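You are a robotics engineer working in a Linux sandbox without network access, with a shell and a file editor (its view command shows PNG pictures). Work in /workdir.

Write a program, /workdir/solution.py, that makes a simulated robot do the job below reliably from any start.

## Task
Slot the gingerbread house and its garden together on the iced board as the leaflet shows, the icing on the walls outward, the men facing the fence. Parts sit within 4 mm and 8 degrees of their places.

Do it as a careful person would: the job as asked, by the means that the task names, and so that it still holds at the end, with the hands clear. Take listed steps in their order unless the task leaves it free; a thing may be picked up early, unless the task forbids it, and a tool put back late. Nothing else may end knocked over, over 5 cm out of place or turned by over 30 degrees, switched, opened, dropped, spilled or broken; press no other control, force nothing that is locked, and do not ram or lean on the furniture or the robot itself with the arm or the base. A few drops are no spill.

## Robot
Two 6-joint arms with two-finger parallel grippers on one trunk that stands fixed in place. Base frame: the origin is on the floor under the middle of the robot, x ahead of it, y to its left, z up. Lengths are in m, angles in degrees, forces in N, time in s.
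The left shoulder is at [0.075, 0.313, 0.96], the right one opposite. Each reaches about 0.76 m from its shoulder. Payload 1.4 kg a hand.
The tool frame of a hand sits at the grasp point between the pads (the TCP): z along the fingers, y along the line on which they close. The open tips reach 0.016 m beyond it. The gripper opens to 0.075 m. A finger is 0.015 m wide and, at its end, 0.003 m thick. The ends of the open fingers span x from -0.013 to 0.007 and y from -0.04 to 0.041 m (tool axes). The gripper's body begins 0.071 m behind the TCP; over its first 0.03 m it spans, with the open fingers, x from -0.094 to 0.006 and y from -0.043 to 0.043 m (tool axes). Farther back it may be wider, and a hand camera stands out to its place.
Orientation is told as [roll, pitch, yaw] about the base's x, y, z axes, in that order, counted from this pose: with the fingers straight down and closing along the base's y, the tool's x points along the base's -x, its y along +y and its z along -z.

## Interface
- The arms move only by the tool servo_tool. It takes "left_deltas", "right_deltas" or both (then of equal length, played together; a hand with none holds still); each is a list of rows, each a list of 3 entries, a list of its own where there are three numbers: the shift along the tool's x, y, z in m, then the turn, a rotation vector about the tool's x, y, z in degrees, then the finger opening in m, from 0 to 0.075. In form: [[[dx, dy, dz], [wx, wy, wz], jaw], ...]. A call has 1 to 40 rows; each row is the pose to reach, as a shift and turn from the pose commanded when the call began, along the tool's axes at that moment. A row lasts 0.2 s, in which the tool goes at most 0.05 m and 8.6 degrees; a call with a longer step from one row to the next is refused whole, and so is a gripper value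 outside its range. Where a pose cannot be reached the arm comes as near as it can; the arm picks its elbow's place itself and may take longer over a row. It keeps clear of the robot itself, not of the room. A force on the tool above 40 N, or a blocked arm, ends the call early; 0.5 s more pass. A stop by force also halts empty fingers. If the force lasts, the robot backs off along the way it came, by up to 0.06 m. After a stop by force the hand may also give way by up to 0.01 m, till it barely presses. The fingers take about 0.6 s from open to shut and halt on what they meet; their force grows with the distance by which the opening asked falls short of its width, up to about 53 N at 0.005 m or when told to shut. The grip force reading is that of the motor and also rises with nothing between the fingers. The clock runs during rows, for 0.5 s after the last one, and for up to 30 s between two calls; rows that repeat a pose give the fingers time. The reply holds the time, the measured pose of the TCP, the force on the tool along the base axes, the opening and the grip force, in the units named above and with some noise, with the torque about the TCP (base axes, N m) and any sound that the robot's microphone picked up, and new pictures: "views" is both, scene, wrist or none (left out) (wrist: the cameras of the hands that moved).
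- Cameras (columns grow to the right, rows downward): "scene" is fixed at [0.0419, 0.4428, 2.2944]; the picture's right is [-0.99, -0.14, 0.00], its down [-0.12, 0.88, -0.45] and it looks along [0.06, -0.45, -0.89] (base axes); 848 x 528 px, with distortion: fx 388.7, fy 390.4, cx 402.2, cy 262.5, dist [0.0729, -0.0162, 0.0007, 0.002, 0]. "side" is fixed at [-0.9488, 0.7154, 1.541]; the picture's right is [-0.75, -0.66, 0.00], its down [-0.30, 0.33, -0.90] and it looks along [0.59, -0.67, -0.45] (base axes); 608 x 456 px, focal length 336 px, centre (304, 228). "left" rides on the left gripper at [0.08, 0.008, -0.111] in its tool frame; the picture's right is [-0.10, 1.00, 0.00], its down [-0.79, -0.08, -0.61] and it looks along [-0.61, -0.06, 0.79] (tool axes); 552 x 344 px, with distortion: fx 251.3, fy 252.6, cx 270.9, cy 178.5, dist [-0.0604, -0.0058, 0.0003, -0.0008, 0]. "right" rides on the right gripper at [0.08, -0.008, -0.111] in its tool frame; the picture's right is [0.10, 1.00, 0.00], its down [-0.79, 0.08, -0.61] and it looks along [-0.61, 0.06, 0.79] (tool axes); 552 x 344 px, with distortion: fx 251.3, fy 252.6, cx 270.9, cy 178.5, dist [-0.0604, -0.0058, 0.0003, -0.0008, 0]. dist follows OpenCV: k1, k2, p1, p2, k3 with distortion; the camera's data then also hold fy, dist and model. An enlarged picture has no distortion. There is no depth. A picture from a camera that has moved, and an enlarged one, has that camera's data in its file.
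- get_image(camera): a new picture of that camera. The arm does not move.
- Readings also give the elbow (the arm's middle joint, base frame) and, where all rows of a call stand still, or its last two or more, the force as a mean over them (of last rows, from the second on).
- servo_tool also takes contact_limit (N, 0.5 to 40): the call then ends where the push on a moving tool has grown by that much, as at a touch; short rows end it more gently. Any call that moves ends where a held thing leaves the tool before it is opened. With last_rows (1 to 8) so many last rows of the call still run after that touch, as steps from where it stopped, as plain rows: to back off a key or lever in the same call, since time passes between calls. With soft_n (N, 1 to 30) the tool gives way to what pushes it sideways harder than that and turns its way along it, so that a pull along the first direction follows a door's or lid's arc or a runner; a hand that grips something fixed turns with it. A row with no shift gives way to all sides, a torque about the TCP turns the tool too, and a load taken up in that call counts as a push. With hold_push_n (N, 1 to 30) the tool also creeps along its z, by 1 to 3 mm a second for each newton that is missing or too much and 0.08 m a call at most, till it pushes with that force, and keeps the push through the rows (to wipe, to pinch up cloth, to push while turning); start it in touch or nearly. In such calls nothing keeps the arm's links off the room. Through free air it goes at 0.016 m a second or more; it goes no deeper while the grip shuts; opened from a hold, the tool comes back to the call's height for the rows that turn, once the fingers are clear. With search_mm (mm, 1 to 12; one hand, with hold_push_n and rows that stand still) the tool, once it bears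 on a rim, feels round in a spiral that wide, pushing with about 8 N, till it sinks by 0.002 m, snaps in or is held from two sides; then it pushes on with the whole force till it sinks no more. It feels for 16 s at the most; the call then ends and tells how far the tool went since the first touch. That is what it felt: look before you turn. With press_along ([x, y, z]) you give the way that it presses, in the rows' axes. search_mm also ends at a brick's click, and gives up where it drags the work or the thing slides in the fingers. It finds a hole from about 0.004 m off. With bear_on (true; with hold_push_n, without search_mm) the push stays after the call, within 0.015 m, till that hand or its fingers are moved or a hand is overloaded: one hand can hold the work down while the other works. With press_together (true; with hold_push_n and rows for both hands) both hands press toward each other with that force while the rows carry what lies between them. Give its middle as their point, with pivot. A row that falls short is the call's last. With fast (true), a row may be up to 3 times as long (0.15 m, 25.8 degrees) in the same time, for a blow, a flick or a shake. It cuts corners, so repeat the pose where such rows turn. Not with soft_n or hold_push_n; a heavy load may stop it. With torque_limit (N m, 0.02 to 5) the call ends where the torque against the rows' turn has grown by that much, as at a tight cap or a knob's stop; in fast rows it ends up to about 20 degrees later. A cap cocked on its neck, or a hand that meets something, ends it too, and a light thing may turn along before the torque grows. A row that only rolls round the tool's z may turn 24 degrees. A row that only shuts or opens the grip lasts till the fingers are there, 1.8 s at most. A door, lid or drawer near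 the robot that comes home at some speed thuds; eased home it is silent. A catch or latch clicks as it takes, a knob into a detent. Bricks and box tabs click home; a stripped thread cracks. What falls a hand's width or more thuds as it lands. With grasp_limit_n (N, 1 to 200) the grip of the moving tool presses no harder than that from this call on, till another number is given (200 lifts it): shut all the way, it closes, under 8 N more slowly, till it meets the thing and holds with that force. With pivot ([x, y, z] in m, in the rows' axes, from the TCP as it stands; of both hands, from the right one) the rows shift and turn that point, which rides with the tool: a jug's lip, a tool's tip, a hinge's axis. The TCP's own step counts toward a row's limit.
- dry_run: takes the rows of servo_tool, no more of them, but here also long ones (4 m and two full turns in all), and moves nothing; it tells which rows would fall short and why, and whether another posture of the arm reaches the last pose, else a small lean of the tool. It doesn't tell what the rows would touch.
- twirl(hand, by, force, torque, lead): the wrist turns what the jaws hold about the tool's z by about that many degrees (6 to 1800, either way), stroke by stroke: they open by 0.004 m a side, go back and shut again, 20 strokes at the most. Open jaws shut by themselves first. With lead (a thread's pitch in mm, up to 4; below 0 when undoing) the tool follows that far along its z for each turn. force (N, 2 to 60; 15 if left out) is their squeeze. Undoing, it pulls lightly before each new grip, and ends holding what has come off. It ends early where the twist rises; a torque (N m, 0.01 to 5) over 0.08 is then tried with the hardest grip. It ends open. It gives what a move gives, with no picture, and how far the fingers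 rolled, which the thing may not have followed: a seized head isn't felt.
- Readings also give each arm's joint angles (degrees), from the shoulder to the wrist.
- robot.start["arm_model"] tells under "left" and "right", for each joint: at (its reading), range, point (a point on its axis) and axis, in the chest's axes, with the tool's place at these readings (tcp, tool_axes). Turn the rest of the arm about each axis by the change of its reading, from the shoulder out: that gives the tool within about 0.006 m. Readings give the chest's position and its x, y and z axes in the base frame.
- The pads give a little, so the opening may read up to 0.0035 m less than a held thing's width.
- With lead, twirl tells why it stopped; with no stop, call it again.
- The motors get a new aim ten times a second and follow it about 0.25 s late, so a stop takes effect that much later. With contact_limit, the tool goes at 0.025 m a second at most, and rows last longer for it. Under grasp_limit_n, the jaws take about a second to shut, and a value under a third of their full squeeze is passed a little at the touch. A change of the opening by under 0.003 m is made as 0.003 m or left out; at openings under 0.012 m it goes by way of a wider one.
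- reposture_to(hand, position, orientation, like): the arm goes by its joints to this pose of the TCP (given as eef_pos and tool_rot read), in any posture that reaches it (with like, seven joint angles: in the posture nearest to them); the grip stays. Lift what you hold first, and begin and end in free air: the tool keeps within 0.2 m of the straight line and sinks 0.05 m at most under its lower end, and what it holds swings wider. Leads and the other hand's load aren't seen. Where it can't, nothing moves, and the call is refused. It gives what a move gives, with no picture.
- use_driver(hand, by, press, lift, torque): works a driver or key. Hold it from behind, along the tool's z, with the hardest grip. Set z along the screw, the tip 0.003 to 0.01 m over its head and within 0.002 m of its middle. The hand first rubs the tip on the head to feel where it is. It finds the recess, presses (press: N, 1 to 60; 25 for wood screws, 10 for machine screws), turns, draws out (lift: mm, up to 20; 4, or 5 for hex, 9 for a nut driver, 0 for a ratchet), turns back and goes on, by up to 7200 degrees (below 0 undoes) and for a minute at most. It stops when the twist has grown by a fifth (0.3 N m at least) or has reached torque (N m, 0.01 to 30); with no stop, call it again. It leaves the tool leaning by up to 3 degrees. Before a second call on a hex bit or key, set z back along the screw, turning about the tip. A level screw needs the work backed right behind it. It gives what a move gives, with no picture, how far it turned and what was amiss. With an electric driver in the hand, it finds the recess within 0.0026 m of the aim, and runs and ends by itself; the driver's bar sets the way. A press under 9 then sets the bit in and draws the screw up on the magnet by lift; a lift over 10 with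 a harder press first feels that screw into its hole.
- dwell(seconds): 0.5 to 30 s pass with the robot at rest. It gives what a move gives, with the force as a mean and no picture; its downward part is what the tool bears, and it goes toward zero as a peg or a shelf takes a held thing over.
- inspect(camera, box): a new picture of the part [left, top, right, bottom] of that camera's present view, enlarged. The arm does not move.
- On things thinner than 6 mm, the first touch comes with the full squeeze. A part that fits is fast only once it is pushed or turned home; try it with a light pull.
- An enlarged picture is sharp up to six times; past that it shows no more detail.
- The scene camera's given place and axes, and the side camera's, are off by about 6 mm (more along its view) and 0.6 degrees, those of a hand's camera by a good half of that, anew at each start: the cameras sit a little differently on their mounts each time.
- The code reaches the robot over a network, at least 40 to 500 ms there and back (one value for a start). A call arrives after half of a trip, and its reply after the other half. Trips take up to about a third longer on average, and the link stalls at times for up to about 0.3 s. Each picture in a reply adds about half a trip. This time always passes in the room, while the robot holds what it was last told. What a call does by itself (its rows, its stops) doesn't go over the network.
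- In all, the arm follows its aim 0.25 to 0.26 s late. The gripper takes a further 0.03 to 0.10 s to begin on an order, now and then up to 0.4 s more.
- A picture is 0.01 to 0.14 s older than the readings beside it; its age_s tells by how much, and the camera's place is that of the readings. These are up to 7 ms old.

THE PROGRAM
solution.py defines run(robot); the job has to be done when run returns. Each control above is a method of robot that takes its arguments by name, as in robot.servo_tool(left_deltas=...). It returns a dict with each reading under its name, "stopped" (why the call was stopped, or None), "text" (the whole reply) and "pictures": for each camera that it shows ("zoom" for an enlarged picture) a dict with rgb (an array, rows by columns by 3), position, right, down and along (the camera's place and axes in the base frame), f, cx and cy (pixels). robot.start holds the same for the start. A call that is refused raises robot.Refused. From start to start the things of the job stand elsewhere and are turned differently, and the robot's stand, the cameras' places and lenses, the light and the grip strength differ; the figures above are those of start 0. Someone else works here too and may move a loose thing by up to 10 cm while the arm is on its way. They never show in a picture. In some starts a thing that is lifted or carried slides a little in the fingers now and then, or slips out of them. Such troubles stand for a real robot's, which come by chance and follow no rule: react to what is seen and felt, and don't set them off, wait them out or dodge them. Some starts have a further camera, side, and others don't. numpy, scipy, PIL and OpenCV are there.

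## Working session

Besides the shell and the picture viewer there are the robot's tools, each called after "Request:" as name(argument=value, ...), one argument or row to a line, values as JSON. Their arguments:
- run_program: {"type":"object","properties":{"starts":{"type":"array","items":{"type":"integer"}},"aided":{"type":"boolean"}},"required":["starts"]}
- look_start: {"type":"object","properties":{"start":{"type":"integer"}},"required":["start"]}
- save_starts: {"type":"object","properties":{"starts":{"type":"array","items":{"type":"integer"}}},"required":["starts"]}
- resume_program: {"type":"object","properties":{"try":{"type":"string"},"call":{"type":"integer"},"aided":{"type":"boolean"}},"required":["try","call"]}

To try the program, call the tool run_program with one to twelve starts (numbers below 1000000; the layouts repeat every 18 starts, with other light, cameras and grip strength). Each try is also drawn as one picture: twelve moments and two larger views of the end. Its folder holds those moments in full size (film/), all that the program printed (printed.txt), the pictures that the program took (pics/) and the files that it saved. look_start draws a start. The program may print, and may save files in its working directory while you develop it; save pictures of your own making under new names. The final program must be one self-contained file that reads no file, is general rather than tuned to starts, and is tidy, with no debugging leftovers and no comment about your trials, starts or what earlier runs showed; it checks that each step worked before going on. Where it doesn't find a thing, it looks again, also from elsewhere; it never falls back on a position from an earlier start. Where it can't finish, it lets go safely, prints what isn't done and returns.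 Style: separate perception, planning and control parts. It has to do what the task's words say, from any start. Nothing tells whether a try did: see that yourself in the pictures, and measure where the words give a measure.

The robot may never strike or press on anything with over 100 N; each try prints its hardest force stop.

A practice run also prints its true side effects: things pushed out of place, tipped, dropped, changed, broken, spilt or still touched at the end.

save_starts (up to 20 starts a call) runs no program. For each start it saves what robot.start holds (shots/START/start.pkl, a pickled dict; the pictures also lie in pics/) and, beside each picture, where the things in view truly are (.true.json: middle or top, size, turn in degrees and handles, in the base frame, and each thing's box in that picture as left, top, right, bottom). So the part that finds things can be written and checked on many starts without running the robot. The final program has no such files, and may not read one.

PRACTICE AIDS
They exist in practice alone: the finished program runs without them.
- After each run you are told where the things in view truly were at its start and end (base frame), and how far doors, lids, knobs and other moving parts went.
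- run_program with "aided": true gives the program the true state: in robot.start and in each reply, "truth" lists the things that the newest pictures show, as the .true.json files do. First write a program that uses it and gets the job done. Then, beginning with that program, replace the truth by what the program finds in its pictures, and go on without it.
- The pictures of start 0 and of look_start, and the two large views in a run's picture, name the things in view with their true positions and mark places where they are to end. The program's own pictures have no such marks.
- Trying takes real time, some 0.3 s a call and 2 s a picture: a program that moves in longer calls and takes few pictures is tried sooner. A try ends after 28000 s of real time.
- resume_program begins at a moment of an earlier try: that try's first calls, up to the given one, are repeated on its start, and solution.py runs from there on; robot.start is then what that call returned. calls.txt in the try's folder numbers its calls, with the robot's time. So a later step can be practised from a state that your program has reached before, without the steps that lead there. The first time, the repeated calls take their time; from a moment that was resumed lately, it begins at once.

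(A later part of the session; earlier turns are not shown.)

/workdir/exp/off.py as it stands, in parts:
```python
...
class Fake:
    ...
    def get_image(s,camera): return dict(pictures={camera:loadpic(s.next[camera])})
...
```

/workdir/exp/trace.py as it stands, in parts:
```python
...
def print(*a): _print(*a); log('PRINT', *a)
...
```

```bash
cd /workdir && cat > exp/stub.py <<'E'
import numpy as np
def run(robot):
    s = robot.start
    print(s.get("time_s"), *[(k, s.get(k)) for h in ("left", "right") for k in (h + "_eef_pos", h + "_tool_rot", h + "_grip_width")])
    T = {}
    for c in ("left", "right", "scene"):
        for t in robot.get_image(camera=c).get("truth", []): T[t["name"], tuple(t["centre"])] = t
    b = [t for t in T.values() if "board" in t["name"]][0]; a = np.radians(b["yaw"]); R = np.array([[np.cos(a), -np.sin(a)], [np.sin(a), np.cos(a)]])
    print(b)
    for t in T.values():
        if "stick" in t["name"] or "fence" in t["name"] or t.get("tilt", 0) > 2 and "roof" not in t["name"]: print(t["name"], t["centre"], ((np.array(t["centre"][:2]) - b["centre"][:2]) @ R * 1e3).round(1), t["yaw"], t.get("tilt"), t.get("foot_top_z"))
E
cp exp/stub.py solution.py; sed -n 700,760p runs/039_start624/calls.txt | awk '{printf "%s@%s:%s ",$1,$2,substr($4,1,1)}'; echo;  sed -n 728,768p runs/039_start614/calls.txt | awk '{printf "%s@%s:%s ",$1,$2,substr($4,1,1)}'
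```

```text
700@1248.3:i 701@1252.5:s 702@1258.1:s 703@1258.3:g 704@1260.1:s 705@1264.0:s 706@1265.3:s 707@1266.9:s 708@1268.6:s 709@1270.3:s 710@1272.0:s 711@1273.7:s 712@1275.7:s 713@1279.5:s 714@1280.9:s 715@1282.2:s 716@1284.0:s 717@1285.7:s 718@1287.4:s 719@1289.1:s 720@1291.0:s 721@1294.9:s 722@1296.2:s 723@1297.5:s 724@1299.2:s 725@1301.0:s 726@1302.7:s 727@1304.4:s 728@1305.3:s 729@1309.5:s 730@1309.8:g 731@1310.2:g 732@1310.8:i 733@1312.7:s 734@1316.6:s 735@1317.9:s 736@1319.2:s 737@1320.9:s 738@1322.6:s 739@1324.3:s 740@1326.0:s 741@1327.9:s 742@1331.9:s 743@1333.2:s 744@1334.5:s 745@1336.2:s 746@1337.9:s 747@1339.6:s 748@1341.3:s 749@1343.0:s 750@1345.2:s 751@1346.3:s 752@1347.6:s 753@1348.5:s 754@1349.6:s 755@1351.9:s 756@1352.1:g 757@1352.6:i 758@1357.1:s 759@1362.0:s 760@1362.2:g 
728@1190.7:i 729@1194.8:s 730@1199.7:s 731@1199.7:g 732@1201.2:s 733@1202.5:s 734@1206.3:s 735@1207.5:s 736@1208.7:s 737@1210.2:s 738@1211.8:s 739@1213.4:s 740@1215.0:s 741@1216.8:s 742@1220.6:s 743@1221.9:s 744@1223.0:s 745@1224.6:s 746@1226.2:s 747@1227.8:s 748@1229.3:s 749@1231.3:s 750@1235.1:s 751@1236.3:s 752@1237.5:s 753@1239.0:s 754@1240.6:s 755@1242.2:s 756@1243.7:s 757@1245.3:s 758@1246.5:s 759@1247.7:s 760@1248.8:s 761@1249.6:s 762@1250.6:s 763@1252.8:s 764@1256.1:s 765@1256.2:g 766@1256.5:i 767@1262.4:s 768@1262.5:g 
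```

Request:
resume_program(
  try="039_start624",
  call=707,
  aided=true,
)

```text
start 624: the program ran to its end; ended at 1268 s after 3 calls; force stops 0; side effects: house post r is still touched; picture: runs/041_start624/film.png
truly, at the start (base frame, m): iced cake board middle [0.328, -0.015, 0.752], turned -178.0 degrees; door gable middle [0.464, 0.325, 0.807], turned -90.0 degrees; window gable middle [0.442, -0.391, 0.807], turned -104.0 degrees; gingerbread wall middle [0.404, 0.325, 0.781], turned -90.0 degrees; gingerbread wall middle [0.384, -0.377, 0.781], turned -104.0 degrees; gingerbread door middle [0.349, 0.255, 0.774], turned -90.0 degrees; short tree biscuit middle [0.464, 0.21, 0.779], turned -90.0 degrees; tall tree biscuit middle [0.47, -0.28, 0.788], turned -104.0 degrees; gingerbread man middle [0.404, 0.21, 0.784], turned -90.0 degrees; gingerbread man middle [0.412, -0.265, 0.784], turned -104.0 degrees; gingerbread fence middle [0.349, 0.34, 0.768], turned -90.0 degrees; gingerbread fence middle [0.327, -0.378, 0.768], turned -104.0 degrees; short peppermint stick middle [0.349, 0.19, 0.775], turned -90.0 degrees; short peppermint stick middle [0.363, -0.232, 0.775], turned -104.0 degrees; gingerbread roof middle [0.27, 0.382, 0.769], turned -162.0 degrees; gingerbread roof middle [0.225, -0.408, 0.769], turned 172.0 degrees
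truly, at the end (base frame, m): iced cake board middle [0.373, -0.023, 0.752], turned -72.0 degrees; door gable middle [0.377, -0.021, 0.814], turned -73.0 degrees; window gable middle [0.445, 0.001, 0.815], turned 107.0 degrees; gingerbread wall middle [0.398, 0.029, 0.8], turned -162.0 degrees; gingerbread wall middle [0.422, -0.049, 0.8], turned 18.0 degrees; gingerbread door middle [0.363, -0.046, 0.781], turned -162.0 degrees; short tree biscuit middle [0.372, 0.09, 0.786], turned -72.0 degrees; tall tree biscuit middle [0.372, 0.089, 0.807], turned -162.0 degrees; gingerbread man middle [0.309, 0.03, 0.791], turned -71.0 degrees; gingerbread man middle [0.426, -0.119, 0.791], turned -71.0 degrees; gingerbread fence middle [0.26, 0.033, 0.775], turned -72.0 degrees; gingerbread fence middle [0.316, -0.134, 0.775], turned -72.0 degrees; short peppermint stick middle [0.279, -0.024, 0.782], turned -132.0 degrees; short peppermint stick middle [0.298, -0.078, 0.793], turned -71.0 degrees; gingerbread roof middle [0.399, 0.031, 0.857], turned 108.0 degrees; gingerbread roof middle [0.424, -0.051, 0.857], turned -71.0 degrees
1266.9 ('left_eef_pos', [0.2936, 0.4263, 0.9608]) ('left_tool_rot', [1.4, 0.7, 5.1]) ('left_grip_width', 0.0749) ('right_eef_pos', [0.2902, -0.0636, 0.8171]) ('right_tool_rot', [-3.2, -2.3, 124.2]) ('right_grip_width', 0.0109)
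{'name': 'iced cake board', 'centre': [0.373, -0.023, 0.752], 'size': [0.29, 0.23, 0.024], 'yaw': -72.0, 'tilt': 0, 'foot_top_z': [0.74, 0.764]}
gingerbread fence [0.26, 0.033, 0.775] [-88.2 -90.2] -72.0 0 [0.752, 0.798]
gingerbread fence [0.316, -0.134, 0.775] [ 88.  -88.5] -72.0 0 [0.752, 0.798]
short peppermint stick [0.279, -0.024, 0.782] [-28.1 -89.7] -132.0 0 [0.752, 0.812]
short peppermint stick [0.298, -0.078, 0.793] [ 29.1 -88.3] -71.0 7 [0.763, 0.824]
```

```bash
cd /workdir && cat src/[a-y]_*.py > solution.py && md5sum solution.py && wc -l src/*.py
```

```text
0a89f90b5069b509b7b6b23fac1eae6b  solution.py
   229 src/a_geometry.py
   331 src/b_kit.py
   145 src/b_robot.py
   372 src/c_perception.py
   444 src/d_world.py
   467 src/e_planning.py
   373 src/f_control.py
   564 src/g_job.py
  2925 total
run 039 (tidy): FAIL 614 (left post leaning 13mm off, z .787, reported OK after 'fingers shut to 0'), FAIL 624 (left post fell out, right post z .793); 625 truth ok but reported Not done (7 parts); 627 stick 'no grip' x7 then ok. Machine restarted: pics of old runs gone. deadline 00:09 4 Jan
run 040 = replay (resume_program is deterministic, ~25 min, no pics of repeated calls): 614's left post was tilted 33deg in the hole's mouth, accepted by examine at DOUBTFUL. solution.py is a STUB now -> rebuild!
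```

```bash
cd /workdir && cat src/g_job.py
```

```text
# ======================================================================================
# The job
# ======================================================================================

# How often a part may turn out not to sit in its place before it is given up.
PATIENCE = 12
# How far a part that leans is at first pushed past the upright.
OVERSHOOT = 0.002


class Builder:
    """Does the job step by step, checks each step, and tries again where one has not worked."""

    def __init__(self, robot):
        told = {}
        self.arms = {name: Arm(robot, name, told) for name in SIDES}
        self.world = World(self.arms)
        self.eyes, self.planner = Eyes(robot, self.world), Planner(self.world)
        self.parked, self.nudges = set(), {}
        self.attempts, self.setbacks = collections.Counter(), collections.Counter()

    # ---- moving about ----

    def move(self, arm, joints):
        self.parked.discard(arm)
        arm.back_out()
        arm.follow(self.planner.route(arm, arm.within_range(joints)), free=True)

    def park(self, arm):
        if arm not in self.parked:
            self.move(arm, arm.solve(pose(0.3, 0.42 * arm.side, ARM_BASE[2]) @ FINGERS_DOWN))
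            self.parked.add(arm)

    def travel(self, arm, joints):
        """Take an arm to joint angles, once the other arm is out of its way."""
        self.park(self.world.other(arm))
        self.move(arm, joints)

    def recover(self):
        """After a setback: note what has left the fingers, open them if they hold no part, and back out."""
        for arm in self.arms.values():
            if arm.jaw == 0:
                arm.rest()
            if arm.load is not None and not arm.grips(arm.pinch.width):
                self.world.lose(arm.load)
            if arm.load is None and arm.jaw == 0:
                arm.set_jaw(max(arm.opening + 0.006, 0.016))
            arm.back_out()

    def persist(self, what, step, tries):
        """Do a step, and after a setback do it again. Returns whether it has worked."""
        for number in range(tries + 1):
            try:
                if number:
                    self.recover()
                if number < tries:
                    step()
                    return True
            except Setback as setback:
                print(f"{what}: {setback}")
        return False

    # ---- finding things ----

    def look_for(self, arm, points, distance, found, tries, used=(), **wishes):
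        """Look at points from one side after another, till `found()` is true of the picture."""
        for _ in range(tries):
            self.park(self.world.other(arm))
            self.move(arm, self.planner.choose_view(arm, self.eyes.latest[arm], points, distance, used=used, **wishes))
            used = [*used, self.eyes.picture(arm).eye]
            if found():
                return True
        return False

    def find_slab(self, arm, slab, reach=0.135, turn=36 * DEG):
        eyes, points = self.eyes, apply(slab.world, slab.shape.sparse)
        if not self.look_for(arm, points, 0.36,
                             lambda: slab.found and eyes.track(arm, slab) or eyes.find(arm, slab, reach, turn), 4):
            raise Setback(f"the {slab.name} is nowhere to be seen")

    def spot(self, arm, part, centre):
        """Search the latest picture for a part that lies about, and make sure of it from another side unless it
        lies where it belongs. Returns whether it is there."""
        world, eyes = self.world, self.eyes
        if not eyes.find_loose(arm, part, centre, 0.19):
            return False
        if world.at_home(part):
            return True
        slab = world.nearest_slab(part.middle)
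        first = eyes.latest[arm].kept(slab, self.planner.hands)

        def again():
            earlier = [first] if eyes.track(arm, slab) else []
            return eyes.refit_loose(arm, part, [part.world], earlier)
        part.found = self.look_for(arm, apply(part.world, part.shape.sparse[::3]), 0.24, again, 2, [first.eye],
                                   along=part.world[:3, 2 if part.lies else 1], backdrop=slab)
        return part.found

    def find(self, part):
        """Find a part: in a slot near where it was last, or lying there, about a rack or about the board."""
        world, last = self.world, part.lost_at
        for slab, seat in ((world.board, part.goal), (world.racks[part.hand], part.home)) if last is not None else ():
            if np.linalg.norm(apply(slab.world @ seat, part.shape.middle)[:2] - last[:2]) < 0.04:
                part.parent, part.local, part.seat = slab, seat, seat
                part.found = self.examine(part) > LIKELY
                if part.found:
                    return
                part.seat = None
        fronts = [world.front_of(hand) for hand in sorted(SIDES, key=lambda hand: hand != part.hand)]
        for centre in (last, fronts[0], np.mean(fronts, axis=0), fronts[1], world.board.world[:3, 3]):
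            if centre is not None:
                centre = np.r_[centre[:2], world.floor(centre)]
                arm = self.arms[part.hand if abs(centre[1]) < 0.1 else "left" if centre[1] > 0 else "right"]

                def found():
                    self.eyes.track(arm, world.nearest_slab(centre))
                    return self.spot(arm, part, centre)
                if self.look_for(arm, centre + box_points((-0.12, -0.15, 0), (0.12, 0.15, 0), 0.04), 0.34, found, 2):
                    return
        raise Setback("it is nowhere to be seen")

    def first_look(self):
        """Learn what the pictures from the start tell: how the cameras sit, and perhaps where the board is."""
        eyes, board = self.eyes, self.world.board
        board.local = pose(0.43, 0, self.world.table + board.height)
        for arm in self.arms.values():
            eyes.calibrate(arm)
            if eyes.find(arm, board, *((0.06, 12 * DEG) if board.found else (0.18, np.pi))):
                eyes.balance_on_board(arm)

    def survey(self):
        """Find the board, the racks with the parts in their slots, and the parts that lie loose."""
        world = self.world
        for hand, arm in self.arms.items():
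            self.find_slab(arm, world.board, 0.18, np.pi)
            self.eyes.balance_on_board(arm)
            rack = world.racks[hand]
            if not rack.found:
                rack.local = pose(0.53, 0.35 * arm.side, world.table + rack.height, -90 * DEG)
            self.find_slab(arm, rack, 0.15)
        world.note_extent()
        for part in world.parts:
            if not part.found:
                self.persist(part.name, lambda: self.find(part), 2)

    def approach(self, arm, slab, target, clear):
        """Stop short of the pose `target()` and look at the slab under it, or else at the nearest one.
        Returns whether that pose is still the same."""
        before, short = target(), farther(clear, 0.02)
        self.travel(arm, arm.solve(shifted(before, short)))
        if slab is None:
            self.eyes.picture(arm)
            self.eyes.track(arm, self.world.nearest_slab(before[:3, 3]))
        elif not self.eyes.locate(arm, slab):
            self.find_slab(arm, slab)
            self.travel(arm, arm.solve(shifted(target(), short)))
            self.eyes.picture(arm)
        return near(before, target())

    # ---- sliding the board and the racks ----

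    def slide(self, slab, way):
        """Pinch a slab and slide it along a way, or as far along it as one grip reaches."""
        for part in self.planner.in_the_way(slab, self.planner.stages(slab, way)):
            self.persist(part.name, lambda: self.stow(part), 3)
        self.empty_hands()
        _, arm, grip, width, opening, count, key = self.planner.choose_handle(slab, self.planner.stages(slab, way))
        arm.jaw = opening
        if not self.approach(arm, slab, lambda: slab.world @ grip, UP * 0.035):
            raise Setback(f"the {slab.name} has been moved")
        try:
            arm.reach_in(slab.world @ grip, UP * 0.035, (opening - width) / 3)
            arm.shut(width, SLAB_GRIP_FORCE if width > THICK * MM else 18)
        except Setback:
            self.planner.failed_handles[key] += 1
            raise
        grip = inverse(slab.world) @ arm.tool.world
        try:
            arm.drag(self.planner.stages(slab, way)[1:count] @ grip)
        finally:
            now = arm.tool.world @ inverse(grip)
            slab.local = pose(*now[:2, 3], slab.world[2, 3], yaw_of(now))
            self.world.estimator.loosen(slab, 0.01, 4 * DEG)
        arm.set_jaw(opening)
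        arm.way_out = shifted(arm.tool.world, UP * 0.055)
        arm.back_out()
        if not self.eyes.locate(arm, slab):
            self.find_slab(arm, slab)

    def arrange(self, slab, slack=0.022):
        """Slide a slab to where the arms reach all of it."""
        for _ in range(3):
            way = self.planner.working_place(slab, slack)
            if way is not None:
                self.slide(slab, way)

    def restore(self, rack):
        """Slide a rack back to where it lay, as far as the board leaves room."""
        for _ in range(3):
            short = (rack.lay_at - rack.world)[:2, 3]
            if short[0] > 0.012 and np.linalg.norm(short) > 0.025:
                self.slide(rack, [shifted(rack.world, [short[0], 0, 0])])

    # ---- getting a part into a hand ----

    def grasp(self, part, grip, firmly=True):
        """Pinch a part where it is, or just cage it."""
        if grip is None:
            raise Setback("no grip reaches it")
        arm, pinch, eyes, planned = grip.arm, grip.pinch, self.eyes, part.world
        arm.jaw = grip.opening

        def approach():
            if not self.approach(arm, part.parent, lambda: part.world @ grip.pose, part.world[:3, :3] @ pinch.clear):
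                raise Setback("it has been moved")
        approach()
        if not (eyes.refit_loose(arm, part, [part.world]) if part.seat is None else eyes.refit_seated(arm, part)):
            if part.seat is None or self.examine(part) < DOUBTFUL:
                self.world.lose(part)
                raise Setback("it is not where it was")
            approach()
        if not near(planned, part.world, 25, 15):
            raise Setback("it lies differently")
        lift = part.world[:3, 2] * (part.kind.rise + 0.01) if part.fitted else UP * 0.045
        play, self.attempts[part] = (grip.opening - pinch.width) / 4, 0
        if part.fitted:
            self.world.disturb(part)
        try:
            arm.reach_in(part.world @ grip.pose, part.world[:3, :3] @ pinch.clear, play, pinch.dip)
            arm.take(part, grip, firmly)
        except Setback:
            if part.seat is None:
                self.planner.failed_picks[part].append(part.world @ grip.pose)
            if not part.fitted:
                self.world.lose(part)
            raise
        arm.way_out = shifted(arm.tool.world, lift)

    def make_room(self, part):
        """Take away what keeps the fingers from a part that lies about: a slab right beside it, or another part."""
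        world, planner = self.world, self.planner
        clearing, other = planner.choose_clearing(part), world.neighbour(part)
        if clearing is not None:
            world.lose(part)
            self.slide(*clearing)
        elif other is not None and other.fitted:
            self.stow(other)
        elif other is not None:
            self.grasp(other, planner.any_grip(other))
            self.put_down(world.holder(other))
            self.find(other)
        world.lose(part)

    def pick_up(self, part, goals):
        """Take a part in the best grip for the goals. If there is none, make room for the fingers and try later."""
        self.world.back = max(self.world.back, part.middle[0] + 0.06)
        grip = self.planner.direct_grip(part, goals) or self.planner.any_grip(part, goals)
        if grip is None and part.seat is None:
            self.make_room(part)
        self.grasp(part, grip)

    def watch(self, arm, later):
        """Bring the other hand's camera to where it sees the held part from the side, clear of the holding hand
        now and at a later pose. Returns that arm, or None if there is no such place."""
        watcher, points = self.world.other(arm), apply(arm.load.world, arm.load.shape.sparse[::3])
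        try:
            watcher.jaw = WIDE_OPEN
            self.move(watcher, self.planner.choose_view(
                watcher, self.eyes.latest[watcher], points, 0.28, arm.tool.world[:3, 1],
                avoid=[Body("hand", GRIPPER, later)], backdrop=self.world.board))
        except Setback:
            return None
        return watcher

    def align(self, arm, watcher, slab):
        if not self.eyes.align(arm, watcher, arm.load, slab):
            self.find_slab(self.world.other(arm), slab)
            raise Setback(f"the {slab.name} was out of sight")

    def show(self, arm):
        """Show the held part to the other hand's camera, to see how it sits in the fingers."""
        self.travel(arm, self.planner.choose_showing(arm))
        self.align(arm, self.watch(arm, arm.tool.world), self.world.board)

    def hand_over(self, giver, goals):
        part, taker = giver.load, self.world.other(giver)
        self.show(giver)
        meeting, grip = self.planner.choose_meeting(giver, goals)
        self.travel(giver, giver.solve(meeting @ inverse(giver.held)))
        taker.jaw, clear = grip.opening, part.world[:3, :3] @ grip.pinch.clear
        self.move(taker, taker.solve(shifted(part.world @ grip.pose, farther(clear, PASSING))))
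        self.eyes.refit_held(taker, part)
        taker.reach_in(part.world @ grip.pose, clear, (grip.opening - grip.pinch.width) / 4)
        taker.take(part, grip)
        giver.load, taker.way_out = None, None
        giver.set_jaw(giver.pinch.openings[0])
        giver.way_out = shifted(giver.tool.world, part.world[:3, :3] @ farther(giver.pinch.clear, PASSING))
        giver.back_out()

    def get_hold(self, part, slab, place):
        """Get a part into a hand. Returns that arm, and a place on a slab as it suits the grip, or else None."""
        places = place @ part.kind.turns
        self.empty_hands(part)
        if not part.found:
            self.find(part)
        if self.world.holder(part) is None:
            self.pick_up(part, slab.world @ places)
        arm = self.world.holder(part)
        if arm.pinch is not part.kind.pinch:
            return arm, None
        goal = self.planner.choose_goal(arm, part, inverse(arm.held), slab.world @ places, 2)
        return arm, goal and places[goal[1]]

    def fetch(self, part, slab, place):
        """Get a part into a hand that can put it in a place on a slab. Returns that arm, and the place as it suits."""
        for _ in range(4):
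            arm, goal = self.get_hold(part, slab, place)
            if goal is not None:
                return arm, goal
            if part.lies:
                self.lay_over(arm, slab.world @ place @ part.kind.turns)
            elif slab is self.world.board and self.attempts[part]:
                self.stow(part)
            else:
                self.hand_over(arm, slab.world @ place @ part.kind.turns)
        raise Setback("no hand holds it the right way")

    # ---- putting it in ----

    def bring_over(self, seating):
        """Bring a held part over its place, and see how it sits in the fingers. The other hand's camera sees that
        best: at the place itself if the part faces it there, or else on the way. Returns that arm if it stays."""
        arm, part = seating.arm, seating.part
        height = part.kind.rise + 0.008
        faces = seating.slab is self.world.board and abs(seating.tool(0)[1, 1]) > 0.7
        if not faces:
            self.show(arm)
        seating.slant = self.planner.choose_slant(seating, self.attempts[part])
        self.attempts[part] += 1
        self.travel(arm, arm.solve(seating.start(height)))
        watcher = self.watch(arm, seating.tool(0)) if faces else None
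        self.align(arm, watcher, seating.slab)
        if np.linalg.norm(gap(arm.tool.world, seating.start(height))[:3]) > 0.03:
            raise Setback(f"the {seating.slab.name} has been moved")
        return watcher

    def work_in(self, seating, watcher):
        """Work a held part home. Where the feel leaves a doubt, look, and try again by what that shows.
        Returns the arm that watches, if any."""
        arm, part = seating.arm, seating.part
        for _ in range(3):
            if seating.work_home() and not (part.kind.pegged and seating.final):
                return watcher
            if part.shape is RIDGE_STICK or seating.height() > 0.016:
                raise Setback("it does not go in")
            arm.rest()
            if watcher is None and not part.lies:
                watcher = self.watch(arm, arm.way_out)
            self.align(arm, watcher, seating.slab)
            if seating.lies_home():
                return watcher
        raise Setback("it does not go all the way in")

    def carry(self, part, slab, place):
        """Take a part, work it into a place on a slab and let go of it. Returns the arm that watches, if any."""
        arm, goal = self.fetch(part, slab, place)
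        seating = Seating(arm, part, slab, goal)
        watcher = self.bring_over(seating)
        arm.way_out = shifted(seating.start(part.kind.rise), UP * 0.005)
        if seating.final:
            self.world.disturb(part)
        watcher = self.work_in(seating, watcher)
        self.let_go(seating)
        return watcher

    def let_go(self, seating, past=OVERSHOOT):
        """Leave a part that is home standing straight. A biscuit comes to rest in a cage, so that it does not tip."""
        arm, part, pinch = seating.arm, seating.part, seating.arm.pinch
        seating.set_straight(past)
        if pinch.thin and arm.jaw != CAGE:
            arm.set_jaw(CAGE)
            seating.set_straight(past)
        arm.set_jaw(self.planner.widest(part, pinch, arm.tool.world, pinch.room + 0.002) or pinch.openings[-1])
        arm.load, part.parent, part.local, part.seat = None, seating.slab, seating.goal, seating.goal
        arm.way_out = shifted(arm.tool.world, part.world[:3, :3] @ farther(pinch.clear, 0.015))
        arm.back_out()

    def lay(self, part, rack, place):
        """Put a part on a rack or in one of its slots."""
        self.carry(part, rack, place)
        if part.lies:
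            part.local, part.seat = place, None

    def lay_over(self, arm, goals):
        """Lay the held part down to take it again for one of the goals: flat on a rack, or else anywhere."""
        part, place = arm.load, self.planner.choose_layover(arm, goals)
        if place is None:
            self.put_down(arm)
            self.find(part)
        else:
            self.lay(part, self.world.racks[arm.name], place)

    def stow(self, part):
        """Put a part where it belongs on its rack. One that lies flat goes elsewhere if its grip does not suit that."""
        rack = self.world.racks[part.hand]
        if part.lies and self.get_hold(part, rack, part.home)[1] is None:
            self.lay_over(self.world.holder(part), self.world.goals(part))
        else:
            self.lay(part, rack, part.home)

    def put_down(self, arm):
        """Lay the held part down wherever there is room."""
        spot = self.planner.choose_spot(arm)
        self.travel(arm, arm.solve(shifted(spot, UP * 0.04)))
        arm.way_out = arm.tool.world
        arm.line(spot, pace=0.005)
        arm.set_jaw(arm.pinch.openings[0])
        self.world.lose(arm.load)
        arm.back_out()

    def empty_hands(self, keep=None):
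        """Put away what the hands hold, but for one part. It takes a free hand to see a part back into its rack."""
        for arm in self.arms.values():
            if arm.load not in (None, keep) and self.world.other(arm).load is None:
                self.persist(arm.load.name, functools.partial(self.stow, arm.load), 1)
        for arm in self.arms.values():
            if arm.load not in (None, keep):
                self.put_down(arm)

    def uncover(self, part):
        """Take off what lies on a part."""
        for other in self.world.upon(part)[::-1]:
            if other.fitted:
                self.uncover(other)
                self.stow(other)

    # ---- checking ----

    def examine(self, part):
        """Look how a part sits in its seat, from up to three sides. Returns how well it is seen there."""
        eyes, arm, seen = self.eyes, self.planner.free_arms(part.hand)[0], []

        def settled():
            if eyes.track(arm, part.parent):
                seen.append((eyes.examine(arm, part), part.local))
            return bool(seen) and (seen[-1][0] > LIKELY and part.sits() or len(seen) > 1 and highest(seen)[0] > LIKELY)
        self.look_for(arm, apply(part.world, part.shape.sparse[::3]), 0.24, settled, 3,
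                      along=part.world[:3, 2 if part.lies else 1], backdrop=part.parent)
        if not seen:
            self.find_slab(arm, part.parent)
            raise Setback(f"the {part.parent.name} was out of sight")
        score, part.local = highest(seen)
        return score

    def straighten(self, part):
        """Bring a part that leans or has shifted in its seat back there. A biscuit is just nudged, not pinched:
        farther than last time if it has fallen back since, and less far if it has tipped over to the other side."""
        board, seat, shift = self.world.board, part.seat, part.misplacement()[0]
        self.grasp(part, self.planner.direct_grip(part, board.world @ seat[None]), not part.kind.pinch.thin)
        before, past = self.nudges.get(part, (0 * shift, OVERSHOOT))
        past = np.clip(past + np.sign(shift @ before) * MM, 0, 0.005)
        self.nudges[part] = shift, past
        self.let_go(Seating(self.world.holder(part), part, board, seat), past)

    def confirm(self, arm):
        """Check the pending parts on the board of which the arm's latest picture leaves no doubt."""
        for part in self.world.pending():
            part.checked = part.fitted and self.eyes.confirm(arm, part)

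    def review(self):
        """Look once more at all parts that later work may have disturbed, to check them."""
        world, eyes, board = self.world, self.eyes, self.world.board
        for part in world.parts:
            part.checked = False
        for arm in self.arms.values():
            points = [apply(part.world, part.shape.sparse[::12]) for part in world.pending()]
            if points and self.look_for(arm, np.vstack(points), 0.3, lambda: eyes.locate(arm, board), 2,
                                        backdrop=board):
                self.confirm(arm)

    # ---- the whole ----

    def put_in(self, part):
        """Put a part in its place on the board. A grip that has not done it in several attempts is made anew."""
        world = self.world
        self.uncover(part)
        if world.holder(part) is not None and self.attempts[part] > 4:
            self.stow(part)
        for slab in (world.racks[part.hand], world.board) if world.holder(part) is None else ():
            self.persist(slab.name, lambda: self.arrange(slab, 0.04), 2)
        if not any(self.planner.can_place(arm, part, world.goals(part)) for arm in self.arms.values()):
            self.arrange(world.board, 0.01)
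            raise Setback("no hand reaches its place")
        watcher = self.carry(part, world.board, part.goal)
        if watcher is not None and self.eyes.locate(watcher, world.board):
            self.confirm(watcher)

    def advance(self, part):
        """Do the next thing that a part needs: put it in, look at it, and take it out again or set it straight."""
        world = self.world
        if not part.found:
            self.find(part)
        if not part.fitted:
            self.put_in(part)
        if part.checked:
            return
        if self.examine(part) < (LIKELY if part.lies else DOUBTFUL):
            world.lose(part)
            raise Setback("it is not in its place")
        if not part.is_down():
            self.uncover(part)
            self.empty_hands()
            self.pick_up(part, world.goals(part))
            raise Setback("it is not down in its place")
        part.checked = part.sits()
        if not part.checked and not set(part.rests_on) & set(self.due()):
            self.straighten(part)

    def due(self):
        """The pending parts, but for those that are in their places and will not sit any better."""
        return [part for part in self.world.pending() if not part.fitted or self.setbacks[part] < PATIENCE]

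    def work_through(self):
        """Work on the first part that is due, till none is. Returns False if one of them cannot be put in."""
        self.setbacks.clear()
        while self.due():
            part = self.due()[0]
            if self.setbacks[part] >= PATIENCE:
                return False
            self.persist(part.name, lambda: self.advance(part), 1)
            self.setbacks[part] += 0 if part.checked else 1 if part.found else 2
        return True

    def build(self):
        """Do the job. Returns the parts that are not known to sit in their places."""
        world = self.world
        self.first_look()
        if self.persist("survey", self.survey, 3):
            for slab in world.slabs[::-1]:
                self.persist(slab.name, lambda: self.arrange(slab), 5)
            for _ in range(4):
                if not self.work_through() or not world.disturbed:
                    break
                world.disturbed = False
                self.persist("review", self.review, 3)
        return world.pending()

    def tidy_up(self):
        """Let go of everything, slide the racks back and take the hands away."""
        self.persist("hands", self.empty_hands, 2)
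        for rack in self.world.racks.values():
            if rack.lay_at is not None:
                self.persist(rack.name, lambda: self.restore(rack), 5)
        for arm in self.arms.values():
            self.persist(arm.name + " arm", lambda: self.park(arm), 2)


def run(robot):
    builder = Builder(robot)
    undone = builder.build()
    builder.tidy_up()
    print("Not done: " + ", ".join(part.name for part in undone) if undone else "All parts are in their places.")
```

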